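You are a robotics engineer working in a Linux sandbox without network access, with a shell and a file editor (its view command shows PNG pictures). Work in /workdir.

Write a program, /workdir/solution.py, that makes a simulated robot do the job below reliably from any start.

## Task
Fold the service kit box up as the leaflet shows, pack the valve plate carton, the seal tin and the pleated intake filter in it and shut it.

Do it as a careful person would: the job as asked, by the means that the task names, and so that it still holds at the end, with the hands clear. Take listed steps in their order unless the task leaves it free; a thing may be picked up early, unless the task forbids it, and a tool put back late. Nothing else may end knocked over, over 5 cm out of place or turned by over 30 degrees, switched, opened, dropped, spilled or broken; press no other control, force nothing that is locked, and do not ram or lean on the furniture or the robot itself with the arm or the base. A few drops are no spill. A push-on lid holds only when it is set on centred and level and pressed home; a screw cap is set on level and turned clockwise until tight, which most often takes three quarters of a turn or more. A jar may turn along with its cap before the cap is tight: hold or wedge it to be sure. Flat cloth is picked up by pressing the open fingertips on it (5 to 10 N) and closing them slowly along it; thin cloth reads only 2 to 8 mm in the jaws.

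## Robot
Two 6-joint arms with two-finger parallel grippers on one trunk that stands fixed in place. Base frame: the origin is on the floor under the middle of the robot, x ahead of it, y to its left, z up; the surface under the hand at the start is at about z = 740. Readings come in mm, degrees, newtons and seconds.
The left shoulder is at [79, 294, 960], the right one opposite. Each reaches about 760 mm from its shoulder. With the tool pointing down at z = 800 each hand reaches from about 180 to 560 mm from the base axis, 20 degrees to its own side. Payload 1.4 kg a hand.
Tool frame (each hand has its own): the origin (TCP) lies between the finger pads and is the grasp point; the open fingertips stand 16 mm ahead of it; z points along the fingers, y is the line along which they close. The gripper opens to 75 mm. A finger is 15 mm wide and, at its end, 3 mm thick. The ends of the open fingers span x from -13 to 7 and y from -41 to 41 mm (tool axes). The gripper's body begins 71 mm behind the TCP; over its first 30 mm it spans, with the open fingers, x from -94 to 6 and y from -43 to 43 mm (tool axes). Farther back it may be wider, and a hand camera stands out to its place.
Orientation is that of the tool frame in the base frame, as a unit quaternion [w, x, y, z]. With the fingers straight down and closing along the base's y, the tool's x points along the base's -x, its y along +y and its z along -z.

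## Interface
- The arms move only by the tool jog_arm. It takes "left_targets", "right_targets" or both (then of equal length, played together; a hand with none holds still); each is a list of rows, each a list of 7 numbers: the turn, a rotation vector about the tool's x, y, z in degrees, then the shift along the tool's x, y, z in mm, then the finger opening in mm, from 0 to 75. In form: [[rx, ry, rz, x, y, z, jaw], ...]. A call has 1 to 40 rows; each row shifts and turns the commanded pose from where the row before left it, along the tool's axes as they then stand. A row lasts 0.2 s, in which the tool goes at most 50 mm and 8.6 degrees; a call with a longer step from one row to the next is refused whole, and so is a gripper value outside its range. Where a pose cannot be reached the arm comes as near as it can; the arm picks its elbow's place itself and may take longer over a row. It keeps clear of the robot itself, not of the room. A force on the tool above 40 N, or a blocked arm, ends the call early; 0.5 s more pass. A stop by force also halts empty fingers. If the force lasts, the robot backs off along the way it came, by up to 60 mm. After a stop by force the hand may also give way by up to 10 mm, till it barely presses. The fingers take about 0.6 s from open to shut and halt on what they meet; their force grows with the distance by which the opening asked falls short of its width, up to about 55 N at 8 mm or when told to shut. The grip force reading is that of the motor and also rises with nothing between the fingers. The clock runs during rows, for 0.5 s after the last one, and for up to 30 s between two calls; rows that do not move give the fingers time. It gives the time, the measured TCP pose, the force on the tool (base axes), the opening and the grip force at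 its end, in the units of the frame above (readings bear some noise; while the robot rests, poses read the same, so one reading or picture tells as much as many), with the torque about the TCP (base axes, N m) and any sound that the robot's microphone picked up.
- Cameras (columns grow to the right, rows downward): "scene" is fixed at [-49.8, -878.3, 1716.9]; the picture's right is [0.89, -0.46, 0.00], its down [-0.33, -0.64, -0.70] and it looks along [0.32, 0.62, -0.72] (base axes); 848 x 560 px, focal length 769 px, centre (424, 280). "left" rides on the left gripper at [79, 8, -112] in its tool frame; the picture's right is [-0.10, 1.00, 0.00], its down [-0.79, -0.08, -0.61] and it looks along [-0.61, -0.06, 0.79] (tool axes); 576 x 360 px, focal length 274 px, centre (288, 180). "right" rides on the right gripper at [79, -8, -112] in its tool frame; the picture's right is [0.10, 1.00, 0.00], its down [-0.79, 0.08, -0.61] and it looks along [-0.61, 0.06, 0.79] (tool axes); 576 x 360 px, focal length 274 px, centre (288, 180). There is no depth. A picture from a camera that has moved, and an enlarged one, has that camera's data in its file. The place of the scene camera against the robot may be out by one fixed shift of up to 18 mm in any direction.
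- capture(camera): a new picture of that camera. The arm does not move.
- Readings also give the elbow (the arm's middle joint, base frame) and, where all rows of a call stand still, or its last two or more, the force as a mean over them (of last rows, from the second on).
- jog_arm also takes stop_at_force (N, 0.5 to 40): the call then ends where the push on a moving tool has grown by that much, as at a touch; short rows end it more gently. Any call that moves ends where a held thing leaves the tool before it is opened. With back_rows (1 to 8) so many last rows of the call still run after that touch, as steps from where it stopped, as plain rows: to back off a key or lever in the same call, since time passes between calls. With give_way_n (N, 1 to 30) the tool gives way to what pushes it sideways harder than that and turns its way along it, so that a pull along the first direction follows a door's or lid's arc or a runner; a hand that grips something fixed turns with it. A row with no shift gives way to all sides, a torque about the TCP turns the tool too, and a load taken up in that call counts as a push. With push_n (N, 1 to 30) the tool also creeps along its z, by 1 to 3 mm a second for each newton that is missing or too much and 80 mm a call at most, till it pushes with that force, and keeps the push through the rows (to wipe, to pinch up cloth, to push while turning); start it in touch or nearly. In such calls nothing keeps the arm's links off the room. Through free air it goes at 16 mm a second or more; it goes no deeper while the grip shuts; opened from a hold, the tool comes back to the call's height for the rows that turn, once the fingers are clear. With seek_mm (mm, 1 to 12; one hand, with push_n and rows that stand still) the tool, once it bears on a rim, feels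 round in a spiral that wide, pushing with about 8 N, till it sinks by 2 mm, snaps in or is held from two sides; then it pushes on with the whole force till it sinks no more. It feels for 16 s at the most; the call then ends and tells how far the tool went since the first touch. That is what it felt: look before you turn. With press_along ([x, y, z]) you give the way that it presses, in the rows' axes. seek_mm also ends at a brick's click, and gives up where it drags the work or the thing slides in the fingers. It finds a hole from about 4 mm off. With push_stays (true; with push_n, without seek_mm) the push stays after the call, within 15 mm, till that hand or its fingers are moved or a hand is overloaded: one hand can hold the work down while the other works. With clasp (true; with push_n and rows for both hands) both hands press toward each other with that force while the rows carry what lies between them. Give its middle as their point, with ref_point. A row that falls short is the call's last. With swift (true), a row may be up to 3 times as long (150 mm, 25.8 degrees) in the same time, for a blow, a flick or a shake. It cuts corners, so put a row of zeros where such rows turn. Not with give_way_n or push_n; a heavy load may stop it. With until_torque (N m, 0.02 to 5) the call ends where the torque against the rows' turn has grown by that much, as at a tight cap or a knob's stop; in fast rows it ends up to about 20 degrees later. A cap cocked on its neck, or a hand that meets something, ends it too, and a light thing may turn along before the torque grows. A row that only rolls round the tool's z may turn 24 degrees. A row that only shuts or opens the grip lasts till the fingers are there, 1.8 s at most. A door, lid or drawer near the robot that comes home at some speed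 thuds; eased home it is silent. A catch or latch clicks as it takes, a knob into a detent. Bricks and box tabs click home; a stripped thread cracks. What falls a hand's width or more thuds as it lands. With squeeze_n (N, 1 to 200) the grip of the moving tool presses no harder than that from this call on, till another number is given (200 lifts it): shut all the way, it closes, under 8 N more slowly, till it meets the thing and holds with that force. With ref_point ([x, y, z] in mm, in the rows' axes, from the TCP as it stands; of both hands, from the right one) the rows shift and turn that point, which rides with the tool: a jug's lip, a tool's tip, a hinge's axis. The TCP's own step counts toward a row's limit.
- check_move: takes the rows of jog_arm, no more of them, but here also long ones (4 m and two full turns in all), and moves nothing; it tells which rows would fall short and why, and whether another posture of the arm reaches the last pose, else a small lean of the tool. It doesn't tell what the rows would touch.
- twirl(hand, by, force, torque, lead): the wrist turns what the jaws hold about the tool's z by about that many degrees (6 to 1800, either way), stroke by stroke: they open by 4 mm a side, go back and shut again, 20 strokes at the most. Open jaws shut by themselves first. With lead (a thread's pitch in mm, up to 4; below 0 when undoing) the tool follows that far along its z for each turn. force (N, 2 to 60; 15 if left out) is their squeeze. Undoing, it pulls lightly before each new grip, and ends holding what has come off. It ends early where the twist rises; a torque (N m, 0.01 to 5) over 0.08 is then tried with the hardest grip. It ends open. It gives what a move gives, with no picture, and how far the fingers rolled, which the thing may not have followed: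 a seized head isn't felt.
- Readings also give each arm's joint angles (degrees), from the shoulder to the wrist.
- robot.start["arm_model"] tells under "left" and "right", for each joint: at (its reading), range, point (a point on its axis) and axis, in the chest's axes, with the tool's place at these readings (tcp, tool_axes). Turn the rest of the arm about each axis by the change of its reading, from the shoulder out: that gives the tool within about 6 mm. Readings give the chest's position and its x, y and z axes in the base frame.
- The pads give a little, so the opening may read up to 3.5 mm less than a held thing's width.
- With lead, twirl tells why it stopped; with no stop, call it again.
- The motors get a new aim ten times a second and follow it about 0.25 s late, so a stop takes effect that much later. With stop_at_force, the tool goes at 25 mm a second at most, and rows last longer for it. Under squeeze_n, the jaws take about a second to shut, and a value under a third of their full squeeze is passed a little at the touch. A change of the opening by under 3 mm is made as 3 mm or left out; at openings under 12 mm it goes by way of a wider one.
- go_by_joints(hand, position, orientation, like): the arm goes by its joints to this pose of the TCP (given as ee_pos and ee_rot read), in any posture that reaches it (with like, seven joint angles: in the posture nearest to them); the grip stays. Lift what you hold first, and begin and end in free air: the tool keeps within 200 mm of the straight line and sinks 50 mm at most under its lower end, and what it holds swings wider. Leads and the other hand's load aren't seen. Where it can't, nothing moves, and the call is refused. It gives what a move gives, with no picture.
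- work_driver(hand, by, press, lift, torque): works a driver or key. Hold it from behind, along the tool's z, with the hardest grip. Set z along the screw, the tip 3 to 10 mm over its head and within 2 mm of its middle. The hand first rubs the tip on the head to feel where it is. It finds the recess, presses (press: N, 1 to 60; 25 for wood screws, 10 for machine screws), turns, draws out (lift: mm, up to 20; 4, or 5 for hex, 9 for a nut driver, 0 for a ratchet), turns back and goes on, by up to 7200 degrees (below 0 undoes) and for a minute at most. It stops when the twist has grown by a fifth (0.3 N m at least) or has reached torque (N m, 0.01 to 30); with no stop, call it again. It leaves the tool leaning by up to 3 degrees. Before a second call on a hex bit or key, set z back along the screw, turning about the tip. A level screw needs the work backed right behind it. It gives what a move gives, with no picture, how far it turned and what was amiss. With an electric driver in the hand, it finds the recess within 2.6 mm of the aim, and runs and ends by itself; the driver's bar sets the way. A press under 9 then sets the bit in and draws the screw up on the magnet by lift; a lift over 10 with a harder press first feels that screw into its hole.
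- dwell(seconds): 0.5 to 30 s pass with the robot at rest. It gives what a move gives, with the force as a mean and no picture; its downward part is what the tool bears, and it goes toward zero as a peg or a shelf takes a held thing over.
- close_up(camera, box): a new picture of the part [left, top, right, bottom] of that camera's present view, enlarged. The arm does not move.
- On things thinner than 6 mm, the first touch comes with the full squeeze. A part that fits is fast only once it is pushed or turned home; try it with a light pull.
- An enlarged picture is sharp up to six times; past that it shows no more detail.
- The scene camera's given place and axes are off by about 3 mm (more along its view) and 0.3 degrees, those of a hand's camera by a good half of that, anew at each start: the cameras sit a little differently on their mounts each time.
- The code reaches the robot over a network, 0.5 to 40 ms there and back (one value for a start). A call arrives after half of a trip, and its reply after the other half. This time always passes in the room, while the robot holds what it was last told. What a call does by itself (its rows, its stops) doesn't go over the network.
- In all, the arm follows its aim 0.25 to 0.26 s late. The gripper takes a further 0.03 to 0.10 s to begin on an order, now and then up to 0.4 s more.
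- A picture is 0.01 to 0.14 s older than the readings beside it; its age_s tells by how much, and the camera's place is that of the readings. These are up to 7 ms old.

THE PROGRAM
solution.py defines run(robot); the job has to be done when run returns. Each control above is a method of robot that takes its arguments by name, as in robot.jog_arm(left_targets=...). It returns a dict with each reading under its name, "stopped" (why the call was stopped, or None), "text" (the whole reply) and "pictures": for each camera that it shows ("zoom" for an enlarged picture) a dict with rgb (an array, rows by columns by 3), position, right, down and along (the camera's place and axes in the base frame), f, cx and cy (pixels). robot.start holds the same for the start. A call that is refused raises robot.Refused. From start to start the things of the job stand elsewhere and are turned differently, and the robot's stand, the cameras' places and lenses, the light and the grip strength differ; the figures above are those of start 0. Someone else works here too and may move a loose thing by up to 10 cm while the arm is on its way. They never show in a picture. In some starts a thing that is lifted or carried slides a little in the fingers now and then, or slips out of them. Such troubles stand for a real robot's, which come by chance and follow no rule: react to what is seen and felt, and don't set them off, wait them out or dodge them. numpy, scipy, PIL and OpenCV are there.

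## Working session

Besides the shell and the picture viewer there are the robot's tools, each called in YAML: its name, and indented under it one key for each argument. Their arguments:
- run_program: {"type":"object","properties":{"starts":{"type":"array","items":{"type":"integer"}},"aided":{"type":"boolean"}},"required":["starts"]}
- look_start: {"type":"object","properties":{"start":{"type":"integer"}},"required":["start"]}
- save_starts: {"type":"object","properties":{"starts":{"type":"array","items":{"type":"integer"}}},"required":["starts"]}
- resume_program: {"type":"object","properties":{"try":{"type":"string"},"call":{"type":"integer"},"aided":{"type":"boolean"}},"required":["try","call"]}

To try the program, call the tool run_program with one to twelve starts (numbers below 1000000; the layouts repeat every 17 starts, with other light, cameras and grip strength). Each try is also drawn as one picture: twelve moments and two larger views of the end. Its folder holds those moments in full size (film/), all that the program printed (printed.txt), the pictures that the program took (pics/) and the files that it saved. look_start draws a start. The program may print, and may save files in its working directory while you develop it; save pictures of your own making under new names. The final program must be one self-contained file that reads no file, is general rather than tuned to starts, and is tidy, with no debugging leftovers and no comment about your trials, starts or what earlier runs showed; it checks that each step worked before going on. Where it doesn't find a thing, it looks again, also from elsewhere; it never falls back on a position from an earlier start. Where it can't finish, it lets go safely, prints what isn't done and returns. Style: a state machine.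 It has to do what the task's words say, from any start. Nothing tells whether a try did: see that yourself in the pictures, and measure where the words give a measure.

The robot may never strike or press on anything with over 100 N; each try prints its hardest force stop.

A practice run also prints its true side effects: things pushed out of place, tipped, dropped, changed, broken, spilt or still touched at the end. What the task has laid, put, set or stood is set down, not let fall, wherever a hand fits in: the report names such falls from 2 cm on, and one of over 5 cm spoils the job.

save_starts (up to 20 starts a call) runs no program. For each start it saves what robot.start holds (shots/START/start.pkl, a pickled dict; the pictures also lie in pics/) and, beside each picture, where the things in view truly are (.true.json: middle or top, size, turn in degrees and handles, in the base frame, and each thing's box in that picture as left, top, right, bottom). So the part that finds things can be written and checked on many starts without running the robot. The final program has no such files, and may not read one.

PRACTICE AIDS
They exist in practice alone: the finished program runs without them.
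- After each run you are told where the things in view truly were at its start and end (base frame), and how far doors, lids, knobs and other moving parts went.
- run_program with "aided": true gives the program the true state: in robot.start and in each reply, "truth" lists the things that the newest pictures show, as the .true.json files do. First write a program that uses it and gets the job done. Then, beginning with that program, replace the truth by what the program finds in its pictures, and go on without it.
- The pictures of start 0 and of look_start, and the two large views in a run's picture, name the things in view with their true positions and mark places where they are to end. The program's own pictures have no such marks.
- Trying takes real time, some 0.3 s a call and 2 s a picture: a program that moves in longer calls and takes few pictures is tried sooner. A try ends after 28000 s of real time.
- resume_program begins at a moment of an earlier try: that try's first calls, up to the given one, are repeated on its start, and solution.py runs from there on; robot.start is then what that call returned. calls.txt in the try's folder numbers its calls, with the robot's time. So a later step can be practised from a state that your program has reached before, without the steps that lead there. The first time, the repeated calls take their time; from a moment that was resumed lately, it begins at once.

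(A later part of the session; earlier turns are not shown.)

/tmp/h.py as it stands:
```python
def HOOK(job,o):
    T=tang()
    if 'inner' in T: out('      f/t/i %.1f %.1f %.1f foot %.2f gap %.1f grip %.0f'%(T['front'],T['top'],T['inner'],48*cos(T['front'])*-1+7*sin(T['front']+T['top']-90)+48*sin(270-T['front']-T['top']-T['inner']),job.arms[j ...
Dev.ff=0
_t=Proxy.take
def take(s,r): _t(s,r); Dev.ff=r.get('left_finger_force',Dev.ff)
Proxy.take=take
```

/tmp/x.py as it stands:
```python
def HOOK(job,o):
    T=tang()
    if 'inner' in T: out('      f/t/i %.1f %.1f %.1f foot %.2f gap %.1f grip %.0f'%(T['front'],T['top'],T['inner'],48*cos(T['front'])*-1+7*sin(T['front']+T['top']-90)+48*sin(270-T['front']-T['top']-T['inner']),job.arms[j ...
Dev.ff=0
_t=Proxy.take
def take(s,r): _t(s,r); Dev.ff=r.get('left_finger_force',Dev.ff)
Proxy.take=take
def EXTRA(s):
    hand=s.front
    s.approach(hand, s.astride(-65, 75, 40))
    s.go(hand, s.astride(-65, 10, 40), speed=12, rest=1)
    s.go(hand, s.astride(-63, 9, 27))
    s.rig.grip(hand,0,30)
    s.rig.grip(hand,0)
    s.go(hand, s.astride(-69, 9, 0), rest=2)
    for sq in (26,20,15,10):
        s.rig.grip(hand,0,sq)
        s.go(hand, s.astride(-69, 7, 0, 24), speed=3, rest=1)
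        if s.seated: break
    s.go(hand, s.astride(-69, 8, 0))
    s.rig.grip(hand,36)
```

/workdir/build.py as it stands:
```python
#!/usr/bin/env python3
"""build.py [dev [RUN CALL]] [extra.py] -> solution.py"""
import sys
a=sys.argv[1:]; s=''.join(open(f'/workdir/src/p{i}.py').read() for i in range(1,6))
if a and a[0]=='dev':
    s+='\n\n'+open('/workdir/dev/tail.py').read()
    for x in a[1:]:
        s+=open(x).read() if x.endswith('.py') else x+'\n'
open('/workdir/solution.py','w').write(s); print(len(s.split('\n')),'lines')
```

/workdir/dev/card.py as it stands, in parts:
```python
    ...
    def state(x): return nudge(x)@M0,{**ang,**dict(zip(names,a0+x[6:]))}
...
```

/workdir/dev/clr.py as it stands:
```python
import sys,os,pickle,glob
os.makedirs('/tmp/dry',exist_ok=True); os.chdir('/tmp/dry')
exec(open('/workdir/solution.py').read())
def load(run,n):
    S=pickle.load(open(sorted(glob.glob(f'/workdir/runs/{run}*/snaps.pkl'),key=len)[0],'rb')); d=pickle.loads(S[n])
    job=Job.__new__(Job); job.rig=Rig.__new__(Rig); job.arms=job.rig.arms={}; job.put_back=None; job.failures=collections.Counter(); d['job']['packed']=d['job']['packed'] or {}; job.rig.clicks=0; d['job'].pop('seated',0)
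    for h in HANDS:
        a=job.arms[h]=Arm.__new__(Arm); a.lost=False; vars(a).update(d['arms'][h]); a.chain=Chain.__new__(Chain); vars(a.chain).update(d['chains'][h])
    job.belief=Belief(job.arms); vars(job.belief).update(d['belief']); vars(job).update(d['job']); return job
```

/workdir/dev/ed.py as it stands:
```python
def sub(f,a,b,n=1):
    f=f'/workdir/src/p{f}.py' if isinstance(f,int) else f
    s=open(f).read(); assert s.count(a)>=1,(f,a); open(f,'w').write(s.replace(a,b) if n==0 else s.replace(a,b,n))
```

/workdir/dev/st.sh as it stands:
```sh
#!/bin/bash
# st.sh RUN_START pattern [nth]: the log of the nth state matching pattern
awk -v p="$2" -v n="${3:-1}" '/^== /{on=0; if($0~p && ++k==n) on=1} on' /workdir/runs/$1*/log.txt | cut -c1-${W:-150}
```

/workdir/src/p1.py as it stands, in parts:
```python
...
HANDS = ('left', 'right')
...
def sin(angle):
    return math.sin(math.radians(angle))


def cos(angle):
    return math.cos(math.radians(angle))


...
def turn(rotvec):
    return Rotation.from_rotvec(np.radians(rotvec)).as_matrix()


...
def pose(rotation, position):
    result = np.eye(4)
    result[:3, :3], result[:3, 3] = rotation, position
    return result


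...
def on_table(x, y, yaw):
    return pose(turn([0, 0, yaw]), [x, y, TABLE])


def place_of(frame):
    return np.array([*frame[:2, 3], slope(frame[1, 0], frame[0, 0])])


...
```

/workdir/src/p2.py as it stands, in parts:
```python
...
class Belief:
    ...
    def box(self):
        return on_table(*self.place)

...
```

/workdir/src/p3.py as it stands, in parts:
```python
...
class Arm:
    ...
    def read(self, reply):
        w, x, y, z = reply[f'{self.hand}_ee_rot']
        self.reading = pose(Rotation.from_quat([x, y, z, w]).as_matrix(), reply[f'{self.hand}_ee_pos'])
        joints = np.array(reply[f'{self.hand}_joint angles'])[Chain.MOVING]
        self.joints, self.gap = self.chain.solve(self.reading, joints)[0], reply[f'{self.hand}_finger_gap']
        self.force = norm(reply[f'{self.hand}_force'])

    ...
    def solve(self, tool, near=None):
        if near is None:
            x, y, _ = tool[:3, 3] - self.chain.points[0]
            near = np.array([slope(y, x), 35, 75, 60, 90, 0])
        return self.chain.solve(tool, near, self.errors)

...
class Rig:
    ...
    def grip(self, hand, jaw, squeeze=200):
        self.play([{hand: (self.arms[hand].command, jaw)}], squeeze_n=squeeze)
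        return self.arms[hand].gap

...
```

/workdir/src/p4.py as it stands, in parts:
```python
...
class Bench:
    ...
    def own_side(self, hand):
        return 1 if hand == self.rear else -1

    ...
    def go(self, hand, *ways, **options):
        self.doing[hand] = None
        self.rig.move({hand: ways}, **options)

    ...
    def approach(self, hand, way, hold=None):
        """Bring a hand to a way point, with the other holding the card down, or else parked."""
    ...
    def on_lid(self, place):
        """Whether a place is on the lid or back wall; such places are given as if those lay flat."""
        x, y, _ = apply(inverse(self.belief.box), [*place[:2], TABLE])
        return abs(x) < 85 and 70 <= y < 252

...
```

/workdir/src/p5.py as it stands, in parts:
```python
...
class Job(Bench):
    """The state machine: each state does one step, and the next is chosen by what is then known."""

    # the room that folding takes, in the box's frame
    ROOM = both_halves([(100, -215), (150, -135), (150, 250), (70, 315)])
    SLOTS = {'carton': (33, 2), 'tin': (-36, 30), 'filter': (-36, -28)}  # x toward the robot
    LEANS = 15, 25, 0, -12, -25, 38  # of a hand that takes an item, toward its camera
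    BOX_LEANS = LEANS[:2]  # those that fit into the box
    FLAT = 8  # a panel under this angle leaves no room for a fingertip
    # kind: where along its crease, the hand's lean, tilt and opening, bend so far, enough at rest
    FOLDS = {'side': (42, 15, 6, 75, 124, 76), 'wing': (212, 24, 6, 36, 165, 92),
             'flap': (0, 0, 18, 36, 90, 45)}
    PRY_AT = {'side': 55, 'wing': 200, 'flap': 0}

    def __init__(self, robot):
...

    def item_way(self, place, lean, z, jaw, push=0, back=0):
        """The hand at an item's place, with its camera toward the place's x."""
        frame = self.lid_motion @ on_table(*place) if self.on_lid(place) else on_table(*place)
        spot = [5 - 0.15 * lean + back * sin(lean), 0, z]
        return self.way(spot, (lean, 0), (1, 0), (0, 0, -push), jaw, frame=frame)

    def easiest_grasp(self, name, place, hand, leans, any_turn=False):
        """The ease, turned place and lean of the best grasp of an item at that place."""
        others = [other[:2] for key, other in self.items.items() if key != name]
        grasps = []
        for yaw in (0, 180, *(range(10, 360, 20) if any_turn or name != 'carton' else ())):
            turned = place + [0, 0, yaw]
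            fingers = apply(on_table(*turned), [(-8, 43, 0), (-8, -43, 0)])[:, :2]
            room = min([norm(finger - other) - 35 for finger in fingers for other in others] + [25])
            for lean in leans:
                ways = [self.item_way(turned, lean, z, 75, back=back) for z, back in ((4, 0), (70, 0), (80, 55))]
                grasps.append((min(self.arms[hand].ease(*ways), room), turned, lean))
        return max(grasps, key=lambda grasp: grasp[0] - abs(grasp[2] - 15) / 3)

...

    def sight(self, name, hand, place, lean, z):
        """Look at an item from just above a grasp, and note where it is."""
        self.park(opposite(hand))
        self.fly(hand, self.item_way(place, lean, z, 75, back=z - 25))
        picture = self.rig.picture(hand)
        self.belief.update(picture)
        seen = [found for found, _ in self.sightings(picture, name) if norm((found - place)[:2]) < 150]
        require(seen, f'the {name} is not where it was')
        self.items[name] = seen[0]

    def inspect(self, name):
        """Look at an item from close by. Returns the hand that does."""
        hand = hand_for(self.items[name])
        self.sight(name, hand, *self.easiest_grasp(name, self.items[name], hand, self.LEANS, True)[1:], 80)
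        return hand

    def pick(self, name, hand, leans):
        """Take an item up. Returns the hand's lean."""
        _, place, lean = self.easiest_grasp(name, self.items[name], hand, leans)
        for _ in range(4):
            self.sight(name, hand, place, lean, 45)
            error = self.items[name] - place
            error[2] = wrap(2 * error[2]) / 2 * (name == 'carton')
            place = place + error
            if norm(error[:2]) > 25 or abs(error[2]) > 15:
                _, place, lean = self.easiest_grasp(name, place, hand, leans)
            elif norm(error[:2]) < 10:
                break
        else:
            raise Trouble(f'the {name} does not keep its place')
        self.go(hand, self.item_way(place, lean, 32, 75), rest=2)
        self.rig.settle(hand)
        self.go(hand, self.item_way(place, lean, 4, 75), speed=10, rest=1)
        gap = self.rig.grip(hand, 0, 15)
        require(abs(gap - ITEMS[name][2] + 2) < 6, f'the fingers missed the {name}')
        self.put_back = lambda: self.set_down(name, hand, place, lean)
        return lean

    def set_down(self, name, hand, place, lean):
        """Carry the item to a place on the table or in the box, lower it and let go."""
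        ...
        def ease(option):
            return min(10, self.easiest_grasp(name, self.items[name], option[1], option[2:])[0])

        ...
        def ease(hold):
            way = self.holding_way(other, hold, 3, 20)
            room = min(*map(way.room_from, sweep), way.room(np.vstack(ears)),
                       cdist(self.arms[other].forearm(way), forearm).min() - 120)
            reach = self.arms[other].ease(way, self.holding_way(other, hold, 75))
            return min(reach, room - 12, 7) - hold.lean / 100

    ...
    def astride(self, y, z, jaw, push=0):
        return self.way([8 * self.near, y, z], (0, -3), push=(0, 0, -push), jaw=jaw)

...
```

resume_program:
  try: "102_start37"
  call: 248
  aided: true

```text
start 37: the program ran to its end; ended at 512 s after 35 calls; force stops 0; side effects: none; picture: runs/105_start37/film.png
truly, at the start (base frame, mm): service kit box middle [418.0, 14.0, 741.0], turned -178.0 degrees; valve plate carton middle [609.0, -255.0, 749.0], turned -49.0 degrees; service kit box inside top [418.0, 12.0, 743.0], turned -178.0 degrees; seal tin middle [483.0, 266.0, 750.0], turned 86.0 degrees; pleated intake filter middle [422.0, 343.0, 751.0], turned 15.0 degrees; service kit box right back ear middle [311.0, -84.0, 741.0], turned to 0.0 degrees (shut 90.0, open 0.0); service kit box right lid wing middle [323.0, -178.0, 741.0], turned to 0.0 degrees (shut 90.0, open 0.0); service kit box back wall middle [421.0, -82.0, 741.0], turned to -0.0 degrees (shut 90.0, open 0.0); service kit box right side middle [308.0, 11.0, 741.0], turned to 0.0 degrees (shut 90.0, open 0.0); service kit box lid middle [423.0, -172.0, 741.0], turned to -0.0 degrees (shut 90.0, open 0.0); service kit box lid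 flap middle [426.0, -258.0, 741.0], turned to 0.0 degrees (shut 90.0, open 0.0); service kit box right front ear middle [305.0, 108.0, 741.0], turned to -0.0 degrees (shut 90.0, open 0.0); service kit box left back ear middle [531.0, -78.0, 741.0], turned to 0.0 degrees (shut 90.0, open 0.0); service kit box left lid wing middle [524.0, -173.0, 741.0], turned to 0.0 degrees (shut 90.0, open 0.0); service kit box front wall middle [416.0, 110.0, 741.0], turned to -0.0 degrees (shut 90.0, open 0.0); service kit box left side middle [529.0, 17.0, 741.0], turned to 0.0 degrees (shut 90.0, open 0.0)
truly, at the end (base frame, mm): service kit box middle [371.0, -21.0, 741.0], turned 177.0 degrees; valve plate carton middle [536.0, -353.0, 749.0], turned 1.0 degrees; service kit box inside top [371.0, -23.0, 743.0], turned 177.0 degrees; seal tin middle [483.0, 266.0, 750.0], turned 86.0 degrees; pleated intake filter middle [422.0, 343.0, 751.0], turned 15.0 degrees; service kit box lid flap middle [356.0, -293.0, 742.0], turned to 0.1 degrees (shut 90.0, open 0.0); service kit box lid middle [361.0, -207.0, 742.0], turned to -0.0 degrees (shut 90.0, open 0.0); service kit box right lid wing middle [261.0, -205.0, 742.0], turned to 0.2 degrees (shut 90.0, open 0.0); service kit box left lid wing middle [461.0, -216.0, 742.0], turned to 0.3 degrees (shut 90.0, open 0.0); service kit box back wall middle [366.0, -117.0, 742.0], turned to 0.0 degrees (shut 90.0, open 0.0); service kit box right back ear middle [308.0, -87.0, 766.0], turned to 89.6 degrees (shut 90.0, open 0.0); service kit box left back ear middle [427.0, -93.0, 766.0], turned to 89.4 degrees (shut 90.0, open 0.0); service kit box right front ear middle [317.0, 50.0, 766.0], turned to 89.6 degrees (shut 90.0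, open 0.0); service kit box wall top middle [375.0, 47.0, 790.0], turned to 80.8 degrees (shut 90.0, open 0.0); service kit box front wall middle [375.0, 50.0, 766.0], turned to 89.5 degrees (shut 90.0, open 0.0); service kit box inner wall middle [375.0, 43.0, 767.0], turned to 98.2 degrees (shut 90.0, open 0.0)
truly, parts that move: service kit box right back ear turns from 90 (shut) to 0 (open) degrees: 0 at the start, -7.6 to 154.8 on the way, 89.6 at the end; service kit box right lid wing turns from 90 (shut) to 0 (open) degrees: 0 at the start, 0 to 0.2 on the way, 0.2 at the end; service kit box back wall turns from 90 (shut) to 0 (open) degrees: -0 at the start, -1 to 0.2 on the way, 0 at the end; service kit box right side turns from 90 (shut) to 0 (open) degrees: 0 at the start, 0 to 138.2 on the way, 88.9 at the end; service kit box lid turns from 90 (shut) to 0 (open) degrees: -0 at the start, -0.1 to 0.5 on the way, -0 at the end; service kit box lid flap turns from 90 (shut) to 0 (open) degrees: 0 at the start, 0 to 0.1 on the way, 0.1 at the end; service kit box right front ear turns from 90 (shut) to 0 (open) degrees: -0 at the start, -7.6 to 137.7 on the way, 89.6 at the end; service kit box left back ear turns from 90 (shut) to 0 (open) degrees: 0 at the start, -1.4 to 154.7 on the way, 89.4 at the end
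end: calls 283 clock 512.5 states 2
```

```bash
cd /workdir && cut -c1-150 runs/105_start37/log.txt | sed -n '/pinch/,$p' | sed 'N;s/\n *f\/t\/i/ ~/;P;D' | head -50
```

```text
 274 pinch:1736 l[6,-60,6] e[-2,3,-3] g26 | ~ 88.7 97.2 61.1 foot 24.63 gap 26.5 grip 2
 275 pinch:1737 grip l[6,-61,6] e[-2,2,-3] g25 | top=96 inner=64 ~ 88.7 95.5 64.0 foot 23.72 gap 25.0 grip 26
 276 pinch:1738 grip l[7,-67,7] e[-1,-4,-2] g9 | front=90 top=72 inner=108 ~ 89.9 71.7 108.5 foot 6.47 gap 9.0 grip 40
 277 pinch:1739 l[6,-69,7] e[-2,0,-1] g9 | ~ 89.9 71.9 108.3 foot 6.48 gap 8.8 grip 41
  TEXT 278 heard: click, click
 278 pinch:1742 grip l[6,-69,6] e[-2,0,-2] g18 | top=81 inner=98 ~ 89.5 80.8 98.2 foot 7.74 gap 17.8 grip 0
 279 pinch:1751 grip l[6,-70,6] e[-2,-1,-2] g36 | ~ 89.5 80.8 98.2 foot 7.74 gap 35.8 grip 0
 280 pinch:1752 l[5,-71,88] e[-3,-2,-2] g36 | ~ 89.5 80.8 98.2 foot 7.74 gap 35.8 grip 0
== 280 t=503 drag side- right
 281 withdraw:1270 l[8,-73,89] e[0,-4,-1] g56 | ~ 89.5 80.8 98.2 foot 7.74 gap 55.8 grip 0
 282 park:1040 l[95,-401,171] e[-3,0,1] g74 | ~ 89.5 80.8 98.2 foot 7.74 gap 74.5 grip 0
 283 park:1040 r[46,358,170] e[-1,1,0] g75 | ~ 89.5 80.8 98.2 foot 7.74 gap 74.5 grip 0
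END 283 512.5 {'front': 90, 'top': 81, 'inner': 98, 'back': 0, 'lid': 0, 'flap': 0, 'side+': 89, 'side-': 89, 'fe+': 90, 'fe-': 90, 'be+': 90, 'be-': 
```

```bash
cd /workdir && cat /tmp/h.py > /tmp/x.py && cat >> /tmp/x.py <<'E'
def EXTRA(s):
    hand=s.front; self=s
    s.approach(hand, s.astride(-63, 75, 40))
    s.go(hand, s.astride(-63, 16, 40), speed=12, rest=1)
    for _ in range(3):
            self.rig.grip(hand, 18)
            if self.seated:
                break
            self.go(hand, self.astride(-68, 16, 18))
            self.rig.grip(hand, 0, 12)
            self.go(hand, self.astride(-69, 8, 0, 20), speed=3, rest=1)
            self.rig.grip(hand, 0, 30)
            self.go(hand, self.astride(-69, 6, 0, 24), rest=3)
            self.go(hand, self.astride(-69, 8, 0))
E
python build.py dev "RESUME='102_start37'" /tmp/x.py
```

```text
2003 lines
```

resume_program:
  try: "102_start37"
  call: 286
  aided: true

```text
start 37: the program ran to its end; ended at 541 s after 21 calls; force stops 0; side effects: none; picture: runs/106_start37/film.png
truly, at the start (base frame, mm): service kit box middle [418.0, 14.0, 741.0], turned -178.0 degrees; valve plate carton middle [609.0, -255.0, 749.0], turned -49.0 degrees; service kit box inside top [418.0, 12.0, 743.0], turned -178.0 degrees; seal tin middle [483.0, 266.0, 750.0], turned 86.0 degrees; pleated intake filter middle [422.0, 343.0, 751.0], turned 15.0 degrees; service kit box right back ear middle [311.0, -84.0, 741.0], turned to 0.0 degrees (shut 90.0, open 0.0); service kit box right lid wing middle [323.0, -178.0, 741.0], turned to 0.0 degrees (shut 90.0, open 0.0); service kit box back wall middle [421.0, -82.0, 741.0], turned to -0.0 degrees (shut 90.0, open 0.0); service kit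 box right side middle [308.0, 11.0, 741.0], turned to 0.0 degrees (shut 90.0, open 0.0); service kit box lid middle [423.0, -172.0, 741.0], turned to -0.0 degrees (shut 90.0, open 0.0); service kit box lid flap middle [426.0, -258.0, 741.0], turned to 0.0 degrees (shut 90.0, open 0.0); service kit box right front ear middle [305.0, 108.0, 741.0], turned to -0.0 degrees (shut 90.0, open 0.0); service kit box left back ear middle [531.0, -78.0, 741.0], turned to 0.0 degrees (shut 90.0, open 0.0); service kit box left lid wing middle [524.0, -173.0, 741.0], turned to 0.0 degrees (shut 90.0, open 0.0); service kit box front wall middle [416.0, 110.0, 741.0], turned to -0.0 degrees (shut 90.0, open 0.0); service kit box left side middle [529.0, 17.0, 741.0], turned to 0.0 degrees (shut 90.0, open 0.0)
truly, at the end (base frame, mm): service kit box middle [372.0, -18.0, 742.0], turned 177.0 degrees; valve plate carton middle [536.0, -353.0, 749.0], turned 1.0 degrees; service kit box inside top [372.0, -20.0, 743.0], turned 177.0 degrees; seal tin middle [483.0, 266.0, 750.0], turned 86.0 degrees; pleated intake filter middle [422.0, 343.0, 751.0], turned 15.0 degrees; service kit box front wall middle [376.0, 54.0, 766.0], turned to 89.5 degrees (shut 90.0, open 0.0); service kit box inner wall middle [376.0, 47.0, 767.0], turned to 97.3 degrees (shut 90.0, open 0.0); service kit box wall top middle [376.0, 50.0, 790.0], turned to 81.8 degrees (shut 90.0, open 0.0); service kit box left front ear middle [433.0, 47.0, 766.0], turned to 89.6 degrees (shut 90.0, open 0.0); service kit box right side middle [285.0, -13.0, 766.0], turned to 88.8 degrees (shut 90.0, open 0.0); service kit box left side middle [459.0, -23.0, 766.0], turned to 88.8 degrees (shut 90.0, open 0.0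); service kit box right back ear middle [308.0, -83.0, 766.0], turned to 89.3 degrees (shut 90.0, open 0.0); service kit box left back ear middle [428.0, -90.0, 766.0], turned to 89.1 degrees (shut 90.0, open 0.0); service kit box back wall middle [367.0, -114.0, 742.0], turned to -0.0 degrees (shut 90.0, open 0.0); service kit box lid flap middle [357.0, -290.0, 742.0], turned to 0.1 degrees (shut 90.0, open 0.0); service kit box lid middle [362.0, -204.0, 742.0], turned to 0.1 degrees (shut 90.0, open 0.0)
truly, parts that move: service kit box right back ear turns from 90 (shut) to 0 (open) degrees: 0 at the start, 0 to 89.6 on the way, 89.3 at the end; service kit box right lid wing turns from 90 (shut) to 0 (open) degrees: 0 at the start, 0 to 0.2 on the way, 0.2 at the end; service kit box back wall turns from 90 (shut) to 0 (open) degrees: -0 at the start, -1.3 to 0.1 on the way, -0 at the end; service kit box right side turns from 90 (shut) to 0 (open) degrees: 0 at the start, 0 to 89 on the way, 88.8 at the end; service kit box lid turns from 90 (shut) to 0 (open) degrees: -0 at the start, -0.6 to 0.1 on the way, 0.1 at the end; service kit box lid flap turns from 90 (shut) to 0 (open) degrees: 0 at the start, 0 to 0.1 on the way, 0.1 at the end; service kit box right front ear turns from 90 (shut) to 0 (open) degrees: -0 at the start, -0 to 89.6 on the way, 89.6 at the end; service kit box left back ear turns from 90 (shut) to 0 (open) degrees: 0 at the start, 0 to 89.4 on the way, 89.1 at the end
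end: calls 307 clock 540.6 states 0
```

```bash
cd /workdir && cut -c1-150 runs/106_start37/log.txt | tail -n +6 | sed 'N;s/\n *f\/t\/i/ ~/;P;D' | head -50
```

```text
  look 291 l 150/0 box-10,-5,-1 top=90(70) inner=90(108)
 292 run:1975 l[7,-65,16] e[-1,-2,0] g40 | ~ 89.8 69.8 108.5 foot 7.98 gap 39.5 grip 0
 293 run:1975 grip l[8,-64,15] e[0,-1,-1] g18 | ~ 89.8 69.8 108.5 foot 7.98 gap 17.5 grip 0
 294 run:1975 l[5,-68,16] e[-3,0,-0] g18 | ~ 89.8 69.8 108.5 foot 7.98 gap 17.5 grip 0
 295 run:1975 grip l[6,-69,16] e[-2,-1,-0] g10 | ~ 89.8 69.7 108.6 foot 7.98 gap 10.0 grip 14
 296 run:1975 l[6,-72,3] e[-2,-3,-5] f[0,0,-20]F21 g9 | top=80 inner=101 ~ 89.6 79.6 100.8 foot 6.54 gap 9.2 grip 10
 297 run:1975 grip l[6,-71,3] e[-2,-2,-5] f[0,0,-20]F21 g9 | ~ 89.6 79.5 100.9 foot 6.54 gap 9.0 grip 29
 298 run:1975 l[7,-72,2] e[-1,-3,-4] f[0,0,-24]F26 g9 | ~ 89.6 79.6 100.9 foot 6.46 gap 9.0 grip 29
 299 run:1975 l[6,-71,6] e[-2,-2,-2] g9 | ~ 89.6 79.6 100.9 foot 6.46 gap 9.0 grip 29
 300 run:1975 grip l[9,-73,7] e[1,-4,-1] g18 | inner=99 ~ 89.5 80.5 98.6 foot 7.65 gap 18.0 grip 0
  TEXT 301 heard: click, click
 301 run:1975 l[10,-74,10] e[2,-6,-6] g18 | ~ 89.5 80.5 98.5 foot 7.73 gap 18.0 grip 0
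 302 run:1975 grip l[9,-73,12] e[1,-5,-4] g10 | box=371,-18,742,177 ~ 89.6 81.2 99.2 foot 6.57 gap 9.5 grip 8
 303 run:1975 l[9,-74,3] e[1,-5,-5] f[0,0,-20]F21 g9 | top=82 ~ 89.6 81.8 98.7 foot 6.50 gap 8.8 grip 32
 304 run:1975 grip l[8,-74,3] e[0,-5,-5] f[0,0,-20]F22 g9 | ~ 89.6 81.8 98.7 foot 6.50 gap 8.8 grip 32
 305 run:1975 l[10,-75,2] e[2,-6,-4] f[0,0,-24]F26 g9 | ~ 89.6 81.9 98.7 foot 6.42 gap 8.8 grip 31
 306 run:1975 l[8,-73,6] e[0,-4,-2] g9 | ~ 89.6 81.9 98.7 foot 6.42 gap 8.8 grip 32
 307 run:1975 grip l[8,-74,7] e[0,-5,-1] g18 | ~ 89.5 81.8 97.3 foot 7.67 gap 17.8 grip 0
END 307 540.6 {'front': 90, 'top': 82, 'inner': 97, 'back': 0, 'lid': 0, 'flap': 0, 'side+': 89, 'side-': 89, 'fe+': 90, 'be+': 89, 'be-': 89, 'wing+'
```

```bash
cd /workdir && python - <<'E'
import glob,re
n=0
for d in sorted(glob.glob('runs/*/log.txt')):
    L=open(d).read().split('\n')
    if L[0].startswith('RESUME') or len(L)<150: continue
    n+=1; last={}
    for l in L:
        for k,v in re.findall(r'\b(carton|tin|filter|box)=([-\d,]+)',l):
            v=[int(x) for x in v.split(',')]
            if k in last and ((v[0]-last[k][0])**2+(v[1]-last[k][1])**2)**.5>25 and not re.search('set_down|drag|hover|pack:|tip:|rock:',l): print(d[5:-8],l.split()[:2],k,last[k],v)
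            last[k]=v
print(n)
E
cat > /tmp/b.py <<'E'
exec(open('/workdir/dev/clr.py').read()); j=load('102_start36',558)
j.items={}
j.belief.state[24:27]=[2000,0,0]
print('    ',*[f'{y:6d}' for y in range(0,660,80)])
for x in (160,180,200,220,240,560,600,640,680,720):
    print(x,*[ '%3.0f/%-3d'%(lambda g:(g[0],g[2]))(j.easiest_grasp('tin',np.array([x,y,0.]),'left',j.LEANS)) for y in range(0,660,80)])
E
python /tmp/b.py
```

```text
083_start11 ['278', 'park:956'] box [379, 21, 746, 3] [397, 41, 742, 3]
083_start13 ['268', 'park:956'] box [384, 6, 743, 0] [401, 26, 742, 1]
098_start13 ['28', 'sight:1291'] filter [357, 286, 751, 0] [438, 287, 751, 0]
098_start3 ['582', 'sight:1291'] filter [434, 321, 751, 0] [366, 359, 751, 0]
098_start7 ['560', 'sight:1291'] tin [272, 253, 750, 0] [291, 338, 750, 0]
101_start22 ['496', 'sight:1309'] tin [386, 296, 750, 0] [448, 261, 750, 0]
102_start36 ['537', 'sight:1316'] tin [227, 267, 750, 0] [161, 200, 750, 0]
102_start38 ['477', 'sight:1316'] filter [580, 330, 751, 0] [533, 306, 751, 0]
51
          0     80    160    240    320    400    480    560    640
160  -8/15   -8/15   -8/15   -8/15   -8/15   -8/15   13/-12  24/15   25/15 
180  -8/15   -8/15   -8/15   -8/15   -8/15   -8/15   14/0    25/15   25/15 
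200  -8/15   -8/15   -8/15   -8/15   -8/15   -5/15   17/0    25/15   25/15 
220  10/-25  10/-25  10/-25  10/-25  10/-25  12/-25  17/15   25/15   25/15 
240  19/-25  19/-25  19/-25  19/-25  19/-25   8/15   21/15   25/15   25/15 
560  25/38   25/25   25/15   25/15   25/15   25/15   25/25   25/25   25/38 
600  25/38   25/38   25/25   25/25   25/25   25/25   25/25   25/38   16/38 
640 -12/38   25/38   25/38   25/38   25/38   25/38   25/38   17/38  -25/38 
680 -52/38  -12/38   18/38   25/38   25/38   24/38    7/38  -40/38  -53/38 
720 -65/38  -40/38  -38/38  -30/38  -23/38  -35/38  -29/38  -46/38  -95/38 
```

```bash
cd /workdir && python - <<'E'
exec(open('dev/ed.py').read())
sub(5,'''    def item_way(self, place, lean, z, jaw, push=0, back=0):
        """The hand at an item's place, with its camera toward the place's x."""
        frame = self.lid_motion @ on_table(*place) if self.on_lid(place) else on_table(*place)
        spot = [5 - 0.15 * lean + back * sin(lean), 0, z]
''','''    def item_way(self, place, lean, z=4, jaw=75, push=0, back=0):
        """The hand at an item's place, its camera toward the place's x, drawn back along the fingers."""
        frame = self.lid_motion @ on_table(*place) if self.on_lid(place) else on_table(*place)
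        spot = [5 - 0.15 * lean + back * sin(lean), 0, z + back * cos(lean)]
''')
sub(5,'''[self.item_way(turned, lean, z, 75, back=back) for z, back in ((4, 0), (70, 0), (80, 55))]''','''[self.item_way(turned, lean, z, back=back) for z, back in ((4, 0), (4, 80), (40, 40))]''')
sub(5,'''def sight(self, name, hand, place, lean, z):''','''def sight(self, name, hand, place, lean, back=80):''')
sub(5,'''self.item_way(place, lean, z, 75, back=z - 25))''','''self.item_way(place, lean, back=back))''')
sub(5,'''self.LEANS, True)[1:], 80)''','''self.LEANS, True)[1:])''')
sub(5,'''self.sight(name, hand, place, lean, 45)''','''self.sight(name, hand, place, lean, 45)''')
sub(5,'''self.item_way(place, lean, 32, 75), rest=2)''','''self.item_way(place, lean, back=32), rest=2)''')
sub(5,'''self.item_way(place, lean, 4, 75), speed=10''','''self.item_way(place, lean), speed=10''')
sub(5,'''        self.put_back = lambda: self.set_down(name, hand, place, lean)
''','''        self.put_back = lambda: self.set_down(name, hand, place, lean)
        self.go(hand, self.item_way(place, lean, 20, 0), self.item_way(place, lean, 20, 0, back=45))
''')
sub(5,'LEANS = 15, 25, 0, -12, -25, 38','LEANS = 15, 25, 0, -12, -25, -35, 38')
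E
python build.py dev; sed -i 's/(160,180,200,220,240,560/(160,170,180,190,200,220,240,560/' /tmp/b.py; python /tmp/b.py
```

```text
1982 lines
          0     80    160    240    320    400    480    560    640
160  -8/15   -8/15   -8/15   -8/15   -8/15   -8/15   13/-12  24/15   25/15 
170  -8/15   -8/15   -8/15   -8/15   -8/15   -8/15    7/15   24/15   25/15 
180  -8/15   -8/15   -8/15   -8/15   -8/15   -8/15   14/0    25/15   25/15 
190  -8/15   -8/15   -8/15   -8/15   -8/15   -6/15   14/0    25/15   25/15 
200  -8/15   -8/15   -8/15   -8/15   -8/15   -5/15   17/0    25/15   25/15 
220  18/-35  18/-35  17/-35  18/-35  18/-35  18/-35  17/15   25/15   25/15 
240  25/-35  25/-35  25/-35  25/-35  25/-35  25/-35  21/15   25/15   25/15 
560  22/25   25/25   25/15   25/15   25/15   25/15   25/15   25/25   25/38 
600  25/38   21/25   25/25   25/25   25/25   25/25   25/25   25/38   21/38 
640   5/38   25/38   25/38   22/25   24/25   25/38   25/38   23/38  -14/38 
680 -43/38  -12/38   23/38   25/38   25/38   25/38   14/38  -32/38  -45/38 
720 -63/38  -33/38  -13/38  -14/38  -13/38  -10/38  -25/38  -31/38  -87/38 
```

```bash
cd /workdir && python - <<'E'
exec(open('dev/ed.py').read())
sub(5,'key=lambda grasp: grasp[0] - abs(grasp[2] - 15) / 3)','key=lambda grasp: min(grasp[0], 8 * grasp[0]) - abs(grasp[2] - 15) / 3)')
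E
python build.py dev; python /tmp/b.py | head -8; W=190 dev/st.sh 102_start42 pack 3 | tail -14;  W=190 dev/st.sh 102_start41 pry 1 | head -12; W=170 dev/st.sh 102_start40 roll 1 | sed -n '10,34p'
```

```text
1982 lines
          0     80    160    240    320    400    480    560    640
160  -4/-25  -4/-25  -4/-25  -4/-25  -4/-25  -4/-25  13/-12  24/15   25/15 
170  -2/-35  -2/-35  -2/-35  -2/-35  -2/-35  -2/-25   7/15   24/15   25/15 
180   1/-35   1/-35   1/-35   1/-35   1/-35   0/-35  14/0    25/15   25/15 
190   4/-35   4/-35   4/-35   4/-35   4/-35   0/-12  14/0    25/15   25/15 
200   9/-35   9/-35   9/-35   9/-35   9/-35   3/-12  17/0    25/15   25/15 
220  18/-35  18/-35  17/-35  18/-35  18/-35  18/-35  17/15   25/15   25/15 
240  25/-35  25/-35  25/-35  25/-35  25/-35  25/-35  21/15   25/15   25/15 
 509 set_down:1359 l[-36,-30,63] e[0,1,1] g45 | filter=442,-1,805,1
 510 set_down:1361 l[-36,-29,18] e[0,2,3] g45 | filter=443,-2,760,1
 511 set_down:1362 l[-36,-29,11] e[0,2,6] f[0,0,-3] g45 | filter=443,-2,754,1
  TEXT 512 left hand out of reach, : row 1 (row 1: the arm can't take that pose from this posture; short by 0.0 mm and 3.0 degrees)
 512 set_down:1366 grip l[-37,-29,13] e[0,0,0] g56 |
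TROUBLE 512 left hand out of reach, approached as far as the arm can: row 1 (row 1: the arm can't take that pose from this posture; short by 0.0 mm and 3.0 degrees)
 513 withdraw:1270 l[-34,-30,7] e[3,0,-6] g75 |
 514 park:1040 l[124,-410,158] e[11,-1,-12] g75 lag[2,3,-6,5,3,2] |
 516 survey:1099 l[145,-256,252] e[0,2,2] g75 r[136,202,253] e[1,0,3] g75 |
 519 survey:1099 l[41,-258,247] e[1,2,-3] g75 r[30,199,249] e[0,-1,-1] g75 |
  look 521 l 245/0 box-8,3,0 top=90(82) inner=90(97)
  look 521 r 374/9 box-8,1,0 top=90(82) inner=90(97)
  look 521 l 141/0 box-8,2,0 top=90(82) inner=90(97)
  look 521 r 217/3 box-8,2,0 top=90(82) inner=90(97)
== 25 t=40 pry side+ left
 26 park:1040 r[-83,371,173] e[-3,0,3] g75 |
 27 pry:1454 l[69,-56,22] e[3,-1,-3] g75 |
  look 28 l 118/0 box6,-1,-1
 29 pry:1457 l[66,-56,9] e[0,-1,0] g75 |
 30 pry:1459 l[66,-55,7] e[0,0,4] f[0,0,-5] g75 |
  TEXT 31 left hand out of reach, : row 2 (row 2: the arm would meet the robot's body; short by 4.0 mm and 1.0 degrees)
 31 pry:1460 l[67,-55,7] e[0,0,0] g75 lag[0,4,2,0,-3,-0] |
TROUBLE 31 left hand out of reach, approached as far as the arm can: row 2 (row 2: the arm would meet the robot's body; short by 4.0 mm and 1.0 degrees)
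 32 withdraw:1270 l[66,-55,8] e[-2,0,1] g75 |
 33 park:1040 l[214,-331,171] e[-1,-1,1] g75 |
 35 survey:1099 l[186,-178,251] e[-2,0,1] g75 r[11,245,251] e[1,-1,1] g75 |
  look 241 l 220/0 box-7,5,0
 242 roll:1710 l[11,-139,3] e[3,-1,-1] g75 |
 244 roll:1713 l[6,-117,9] e[-2,-1,2] f[0,0,2] g75 | front=7
 245 roll:1714 l[5,-112,21] e[-3,-1,3] f[0,2,4] g75 | front=21
 246 roll:1716 l[6,-110,25] e[-2,-6,-0] f[0,3,3] g75 | front=27
 247 roll:1716 l[6,-107,29] e[-2,-11,-2] f[0,4,2] g75 | front=32
 248 roll:1716 l[6,-101,35] e[-2,-14,1] f[1,7,1] g75 | front=42
 249 roll:1717 l[6,-65,52] e[-2,15,17] f[0,8,-2] g75 | front=92 top=48 side+=81 fe+=106 fe-=107
 250 roll:1717 l[6,-66,51] e[-2,14,16] f[0,6,-5] g75 |
 251 roll:1717 l[6,-67,50] e[-2,13,15] f[0,5,-6] g75 |
 252 roll:1719 l[7,-26,90] e[-1,13,20] f[0,5,-1] g59 |
 253 roll:1720 l[6,-28,76] e[-2,10,20] f[0,2,-4] g49 | fe+=103
 254 roll:1722 l[6,-33,61] e[-2,5,21] f[0,0,-6] g42 | front=85 top=52 inner=33 fe+=94 fe-=96
 255 roll:1722 l[6,-40,57] e[-2,-2,17] f[0,0,-9] g42 | front=77 top=59 inner=37 side+=83 fe+=87 fe-=87
 256 roll:1722 l[6,-42,56] e[-2,-4,16] f[0,0,-12]F22 g42 | front=74 top=63 side-=84
 257 roll:1722 l[6,-44,54] e[-2,-6,14] f[0,0,-15]F25 g42 |
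 258 roll:1722 l[6,-44,54] e[-2,-6,14] f[0,0,-18]F27 g42 |
 259 roll:1725 l[6,-50,48] e[-2,-6,21] f[0,0,-8] g35 | front=72 top=71 inner=43 side+=89 side-=89
 260 roll:1726 l[7,-68,44] e[-1,-7,37] f[0,0,-9] g29 | top=68 inner=51
TROUBLE 260 the inner wall does not go down
 261 withdraw:1270 l[10,-60,4] e[2,1,-3] g49 | front=88 top=89 inner=59 fe+=90 fe-=90
 262 park:1040 l[97,-407,172] e[1,0,2] g75 | front=51 top=62 inner=31 side+=83 side-=81 fe+=81 fe-=80
 263 park:1040 r[45,348,168] e[0,-3,-2] g75 |
 264 survey:1099 l[123,-255,250] e[3,-1,0] g75 r[89,202,249] e[-1,-2,-1] g75 |
 267 survey:1099 l[18,-262,249] e[2,-1,-1] g75 r[-15,195,248] e[0,-2,-2] g75 |
```

```bash
cd /workdir && cat > /tmp/b2.py <<'E'
exec(open('/workdir/dev/clr.py').read())
np.set_printoptions(precision=0,suppress=True,linewidth=150)
for run,n in (('102_start42',496),('102_start45',None)):
    if n is None: n=int([l.split()[1] for l in open(f'/workdir/runs/{run}/log.txt') if ' pack ' in l and l.startswith('==')][-1])
    j=load(run,n); print(run,j.belief.place,j.near)
    for hand in HANDS:
      arm=j.arms[hand]; print(hand,arm.chain.low,arm.chain.high)
      for name,(x,y) in j.SLOTS.items():
        slot=pose(turn([0,0,90*j.own_side(hand)]),[j.near*x,y,0]); p=place_of(j.belief.box@slot)
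        for lean in (15,25):
            w=j.item_way(p,lean,5,0,3); print('  ',name,lean,arm.solve(w.tool)[0],round(arm.ease(w),1), round(arm.ease(j.item_way(p,lean,88,0,3)),1))
E
python /tmp/b2.py; grep -h "can't take that pose" runs/09*/log.txt runs/10*/log.txt | grep TEXT | cut -c1-150
```

```text
102_start42 [395. -30. 179.] 1
left [-148.  -88.    2.  -88.    2. -118.] [173. 118. 175.  88. 178. 118.]
   carton 15 [ 47.  47.  88.  30.  78. -42.] 25 25
   carton 25 [ 44.  42.  98.  18.  71. -43.] 25 25
   tin 15 [ 43.  63.  56.  46.  78. -45.] 25 21.1
   tin 25 [ 41.  56.  71.  32.  70. -46.] 25 25
   filter 15 [ 38.  54.  74.  39.  77. -50.] 25 25
   filter 25 [ 35.  49.  85.  27.  68. -52.] 25 25
right [-148.  -88.    2.  -88.    2. -118.] [173. 118. 175.  88. 178. 118.]
   carton 15 [ 40.  40. 102.  25.  78. -47.] 25 25
   carton 25 [ 37.  36. 111.  15.  69. -49.] 25 25
   tin 15 [ 31.  47.  89.  34.  76. -56.] 25 25
   tin 25 [ 28.  44.  97.  25.  67. -58.] 25 25
   filter 15 [ 37.  54.  76.  38.  77. -50.] 25 25
   filter 25 [ 34.  49.  87.  27.  69. -52.] 25 25
102_start45 [394.  29.   3.] -1
left [-148.  -88.    2.  -88.    2. -118.] [173. 118. 175.  88. 178. 118.]
   carton 15 [ 41.  41. 102.  29.  78. -47.] 25 25
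   carton 25 [ 37.  37. 111.  17.  70. -48.] 25 25
   tin 15 [ 32.  47.  89.  36.  76. -56.] 25 25
   tin 25 [ 28.  43.  98.  27.  68. -58.] 25 25
   filter 15 [ 37.  54.  76.  42.  77. -50.] 25 25
   filter 25 [ 34.  49.  87.  29.  69. -51.] 25 25
right [-148.  -88.    2.  -88.    2. -118.] [173. 118. 175.  88. 178. 118.]
   carton 15 [ 48.  47.  89.  34.  80. -46.] 25 25
   carton 25 [ 45.  43.  99.  22.  72. -47.] 25 25
   tin 15 [ 45.  64.  57.  50.  80. -49.] 25 21.6
   tin 25 [ 42.  57.  71.  36.  71. -50.] 25 25
   filter 15 [ 39.  55.  74.  42.  79. -54.] 25 25
   filter 25 [ 36.  50.  84.  32.  70. -56.] 25 25
  TEXT 26 right hand out of reach, : row 1 (row 1: the arm can't take that pose from this posture; short by 0.0 mm and 3.0 degrees)
  TEXT 512 left hand out of reach, : row 1 (row 1: the arm can't take that pose from this posture; short by 0.0 mm and 3.0 degrees)
```

```bash
cd /workdir && f=$(grep -l "TEXT 26 right hand out of reach" runs/09*/log.txt runs/10*/log.txt); echo $f; grep -B7 -A3 "TEXT 26 right hand out of reach" $f | cut -c1-170; grep -h -B1 -A1 "can't take that pose" runs/0[0-8]*/log.txt 2>/dev/null | grep -v "^--" | cut -c1-170 | head -20; grep -h "short by" runs/09*/log.txt runs/10*/log.txt | grep TEXT | sed 's/.*(row [0-9]*: //' | sort | uniq -c | sort -rn | head -20
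```

```text
runs/097_start3/log.txt
  look 13 r FAILED 0/0 box-7,-2,-1
 14 pick:1277 r[-179,272,31] e[0,-2,-1] g75 |
 18 pick:1279 r[-176,273,6] e[3,-1,2] g75 |
 19 pick:1280 grip r[-180,272,5] e[-1,-1,1] g61 |
 20 set_down:1289 r[-205,274,14] e[10,-1,-11] g61 | carton=632,-256,757,3
 24 set_down:1291 r[-208,275,9] e[7,0,-3] g61 | carton=635,-256,753,2
 25 set_down:1292 r[-207,274,3] e[8,0,1] f[0,0,-3] g61 | carton=635,-256,749,0
  TEXT 26 right hand out of reach, : row 1 (row 1: the arm can't take that pose from this posture; short by 0.0 mm and 3.0 degrees)
 26 set_down:1296 grip r[-208,273,6] e[0,0,0] g72 |
TROUBLE 26 right hand out of reach, approached as far as the arm can: row 1 (row 1: the arm can't take that pose from this posture; short by 0.0 mm and 3.0 degrees)
 27 withdraw:1214 r[-207,274,5] e[1,1,-1] g75 lag[0,4,-7,7,1,1] |
      5 the arm would meet the other arm; short by 3.0 mm and 6.0 degrees)
      3 the arm would meet the other arm; short by 2.0 mm and 4.0 degrees)
      2 the arm would meet the robot's body; short by 19.0 mm and 3.0 degrees)
      2 the arm can't take that pose from this posture; short by 0.0 mm and 3.0 degrees)
      1 the arm would meet the robot's body; short by 7.0 mm and 1.0 degrees)
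      1 the arm would meet the robot's body; short by 5.0 mm and 1.0 degrees)
      1 the arm would meet the robot's body; short by 4.0 mm and 1.0 degrees)
      1 the arm would meet the robot's body; short by 21.0 mm and 4.0 degrees)
      1 the arm would meet the robot's body; short by 18.0 mm and 3.0 degrees)
      1 the arm would meet the robot's body; short by 14.0 mm and 3.0 degrees)
      1 the arm would meet the other arm; short by 8.0 mm and 1.0 degrees)
      1 the arm would meet the other arm; short by 6.0 mm and 3.0 degrees)
      1 the arm would meet the other arm; short by 4.0 mm and 8.0 degrees)
      1 the arm would meet the other arm; short by 4.0 mm and 6.0 degrees)
      1 the arm would meet the other arm; short by 4.0 mm and 1.0 degrees)
      1 the arm would meet the other arm; short by 39.0 mm and 2.0 degrees)
      1 the arm would meet the other arm; short by 3.0 mm and 5.0 degrees)
      1 the arm would meet the other arm; short by 3.0 mm and 0.0 degrees)
      1 the arm would meet the other arm; short by 2.0 mm and 6.0 degrees)
      1 the arm would meet the other arm; short by 2.0 mm and 3.0 degrees)
```

```bash
cd /workdir && grep -A1 "held thing left\|slipped" runs/0[6-9]*/log.txt runs/10*/log.txt | grep "set_down\|pack\|hover\|slipped\|tip\|drag\|rock\|turn_ear\|hook" | cut -c1-190 | head -20; python dev/dry.py 2,11 | tail -6
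```

```text
runs/095_start10/log.txt- 18 set_down:1273 r[8,373,24] e[0,0,0] g32 | carton=275,-497,749,0
runs/098_start3/log.txt- 568 pack:1372 l[-38,-305,47] e[0,0,0] g16 | filter=434,321,751,0
runs/102_start36/log.txt- 18 set_down:1359 r[129,386,74] e[0,0,0] g40 | carton=328,-384,749,0
   ['move_aside carton', 'pry side- left', 'move_aside filter', 'drag side- left', 'pry side+ right']
   
== 11 Not done: no success with seat - the box is not shut; not packed: carton, tin, filter
end: calls 528 clock 769.6000000000231 states 24
   ['move_aside tin', 'move_aside filter', 'pry side+ right', 'drag side+ right', 'pry side- left']
   
```

```bash
cd /workdir && grep -n "click\|9.3\|gap" dev/dry.py
```

```text
12:        r={'text':'heard: click'*(9.3 in s.jaw.values()),'stopped':None,'clock':s.t,'pictures':{}}
15:            r.update({h+'_ee_pos':T[:3,3],h+'_ee_rot':[k,x,y,z],h+'_joint angles':q,h+'_force':a.push,h+'_finger_gap':s.jaw[h] or 55})
```

```bash
cd /workdir && sed -i "s/(9.3 in s.jaw.values())/(18 in s.jaw.values())/" dev/dry.py && python dev/dry.py 2,11 | tail -6
```

```text
== 2 end: calls 501 clock 784.0000000000289 states 29
   ['move_aside carton', 'pry side- left', 'move_aside filter', 'drag side- left', 'pry side+ right', 'move_aside tin']
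   shut: r J4 1
== 11 end: calls 488 clock 761.7000000000255 states 28
   ['move_aside tin', 'move_aside filter', 'pry side+ right', 'drag side+ right', 'pry side- left']
   shut: l J4 1
```

```bash
cd /workdir && python build.py dev "RESUME='102_start36'" "STOP=lambda j,name: len(Dev.troubles)>1 or Dev.states>6"
```

```text
1984 lines
```

resume_program:
  try: "102_start36"
  call: 558
  aided: true

```text
start 36: the program ran to its end; ended at 1077 s after 50 calls; force stops 0; side effects: none; picture: runs/107_start36/film.png
truly, at the start (base frame, mm): service kit box middle [328.0, 17.0, 741.0], turned -162.0 degrees; valve plate carton middle [322.0, -381.0, 749.0], turned 70.0 degrees; service kit box inside top [328.0, 15.0, 743.0], turned -162.0 degrees; seal tin middle [227.0, 267.0, 750.0], turned 28.0 degrees; pleated intake filter middle [412.0, 248.0, 751.0], turned 58.0 degrees; service kit box wall top middle [290.0, 134.0, 741.0], turned to -0.0 degrees (shut 90.0, open 0.0); service kit box front wall middle [298.0, 108.0, 741.0], turned to -0.0 degrees (shut 90.0, open 0.0); service kit box inner wall middle [282.0, 160.0, 741.0], turned to 0.0 degrees (shut 90.0, open 0.0); service kit box left front ear middle [403.0, 144.0, 741.0], turned to -0.0 degrees (shut 90.0, open 0.0); service kit box right front ear middle [193.0, 76.0, 741.0], turned to -0.0 degrees (shut 90.0, open 0.0); service kit box right back ear middle [252.0, -108.0, 741.0], turned to 0.0 degrees (shut 90.0, open 0.0); service kit box back wall middle [357.0, -74.0, 741.0], turned to -0.0 degrees (shut 90.0, open 0.0); service kit box right lid wing middle [291.0, -194.0, 741.0], turned to 0.0 degrees (shut 90.0, open 0.0); service kit box left side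 middle [433.0, 51.0, 741.0], turned to 0.0 degrees (shut 90.0, open 0.0); service kit box lid middle [385.0, -160.0, 741.0], turned to -0.0 degrees (shut 90.0, open 0.0); service kit box right side middle [222.0, -17.0, 741.0], turned to 0.0 degrees (shut 90.0, open 0.0)
truly, at the end (base frame, mm): service kit box middle [394.0, -26.0, 741.0], turned 175.0 degrees; valve plate carton middle [362.0, -21.0, 752.0], turned 84.0 degrees; service kit box inside top [394.0, -28.0, 743.0], turned 175.0 degrees; seal tin middle [161.0, 200.0, 750.0], turned 24.0 degrees; pleated intake filter middle [428.0, 268.0, 751.0], turned 57.0 degrees; service kit box lid flap middle [374.0, -259.0, 844.0], turned to 58.8 degrees (shut 90.0, open 0.0); service kit box right lid wing middle [302.0, -187.0, 811.0], turned to 101.2 degrees (shut 90.0, open 0.0); service kit box lid middle [379.0, -199.0, 794.0], turned to -0.5 degrees (shut 90.0, open 0.0); service kit box left lid wing middle [459.0, -200.0, 811.0], turned to 98.1 degrees (shut 90.0, open 0.0); service kit box back wall middle [386.0, -119.0, 753.0], turned to 27.6 degrees (shut 90.0, open 0.0); service kit box right back ear middle [329.0, -90.0, 766.0], turned to 88.7 degrees (shut 90.0, open 0.0); service kit box left back ear middle [448.0, -100.0, 766.0], turned to 88.6 degrees (shut 90.0, open 0.0); service kit box wall top middle [400.0, 42.0, 790.0], turned to 80.8 degrees (shut 90.0, open 0.0); service kit box right side middle [307.0, -19.0, 766.0], turned to 89.0 degrees (shut 90.0, open 0.0); service kit box front wall middle [400.0, 45.0, 766.0], turned to 89.5 degrees (shut 90.0, open 0.0); service kit box inner wall middle [400.0, 38.0, 767.0], turned to 98.3 degrees (shut 90.0, open 0.0)
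truly, parts that move: service kit box wall top turns from 90 (shut) to 0 (open) degrees: -0 at the start, -0 to 111 on the way, 80.8 at the end; service kit box front wall turns from 90 (shut) to 0 (open) degrees: -0 at the start, -0 to 90.6 on the way, 89.5 at the end; service kit box inner wall turns from 90 (shut) to 0 (open) degrees: 0 at the start, 0 to 109 on the way, 98.3 at the end; service kit box left front ear turns from 90 (shut) to 0 (open) degrees: -0 at the start, -3.4 to 137.8 on the way, 89.6 at the end; service kit box right front ear turns from 90 (shut) to 0 (open) degrees: -0 at the start, -7.6 to 137.4 on the way, 89.6 at the end; service kit box right back ear turns from 90 (shut) to 0 (open) degrees: 0 at the start, -7.6 to 154.5 on the way, 88.7 at the end; service kit box back wall turns from 90 (shut) to 0 (open) degrees: -0 at the start, -1 to 66.6 on the way, 27.6 at the end; service kit box right lid wing turns from 90 (shut) to 0 (open) degrees: 0 at the start, 0 to 172 on the way, 101.2 at the end
move_aside tin failed: left hand out of reach, approached as far as the arm can: row 28 (row 28: the arm would meet the robot's body; short by 10.0 mm and 5.0 degrees)
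move_aside tin failed: left hand out of reach, approached as far as the arm can: row 25 (row 25: the arm would meet the robot's body; short by 4.0 mm and 2.0 degrees)
end: calls 608 clock 1077.1 states 3
```

```bash
cd /workdir && grep -v "survey\|look" runs/107_start36/log.txt | cut -c1-170 | head -50
```

```text
RESUME /workdir/runs/102_start36/snaps.pkl 558 0.37
== 558 t=978 move_aside tin items [('tin', '158,197,0'), ('filter', '425,262,0')]
 559 park:1040 r[65,356,170] e[-1,-1,-0] g75 | front=90 top=81 inner=98 back=28 flap=59 side+=89 side-=89 fe+=90 be+=89 be-=89 wing+=101 wing-=98 box=394,-26,741,175 cart
  TEXT 560 left hand out of reach, : row 28 (row 28: the arm would meet the robot's body; short by 10.0 mm and 5.0 degrees)
 560 sight:1316 l[218,-249,79] e[0,0,0] g75 |
TROUBLE 560 left hand out of reach, approached as far as the arm can: row 28 (row 28: the arm would meet the robot's body; short by 10.0 mm and 5.0 degrees)
 561 withdraw:1270 l[218,-249,78] e[0,0,-0] g75 |
 562 park:1040 l[135,-400,172] e[-3,1,2] g75 |
== 581 t=1019 move_aside tin items [('tin', '158,196,0'), ('filter', '424,261,0')]
 582 park:1040 r[65,356,170] e[-1,0,-0] g75 |
  TEXT 583 left hand out of reach, : row 25 (row 25: the arm would meet the robot's body; short by 4.0 mm and 2.0 degrees)
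 583 sight:1316 l[221,-240,84] e[0,0,0] g75 |
TROUBLE 583 left hand out of reach, approached as far as the arm can: row 25 (row 25: the arm would meet the robot's body; short by 4.0 mm and 2.0 degrees)
 584 withdraw:1270 l[220,-240,84] e[-1,0,-0] g75 |
 585 park:1040 l[136,-400,168] e[-2,1,-2] g75 |
== 604 t=1063 move_aside tin items [('tin', '158,195,0'), ('filter', '423,262,0')]
 605 withdraw:1270 l[31,-441,248] e[0,0,-2] g75 |
 606 park:1040 l[135,-401,170] e[-2,0,0] g75 |
 607 withdraw:1270 r[-46,377,248] e[0,1,-2] g75 |
 608 park:1040 r[65,356,169] e[-1,0,-1] g75 |
END 608 1077.1 {'front': 90, 'top': 81, 'inner': 98, 'back': 28, 'lid': 0, 'flap': 59, 'side+': 89, 'side-': 89, 'fe+': 90, 'be+': 89, 'be-': 89, 'wing+': 101, 'wing-': 9
```

```bash
cd /workdir && python build.py dev "STOP=lambda j,name: len(Dev.troubles)>5 or Dev.states>46" && cp -r src bak/src_108
```

```text
1983 lines
```

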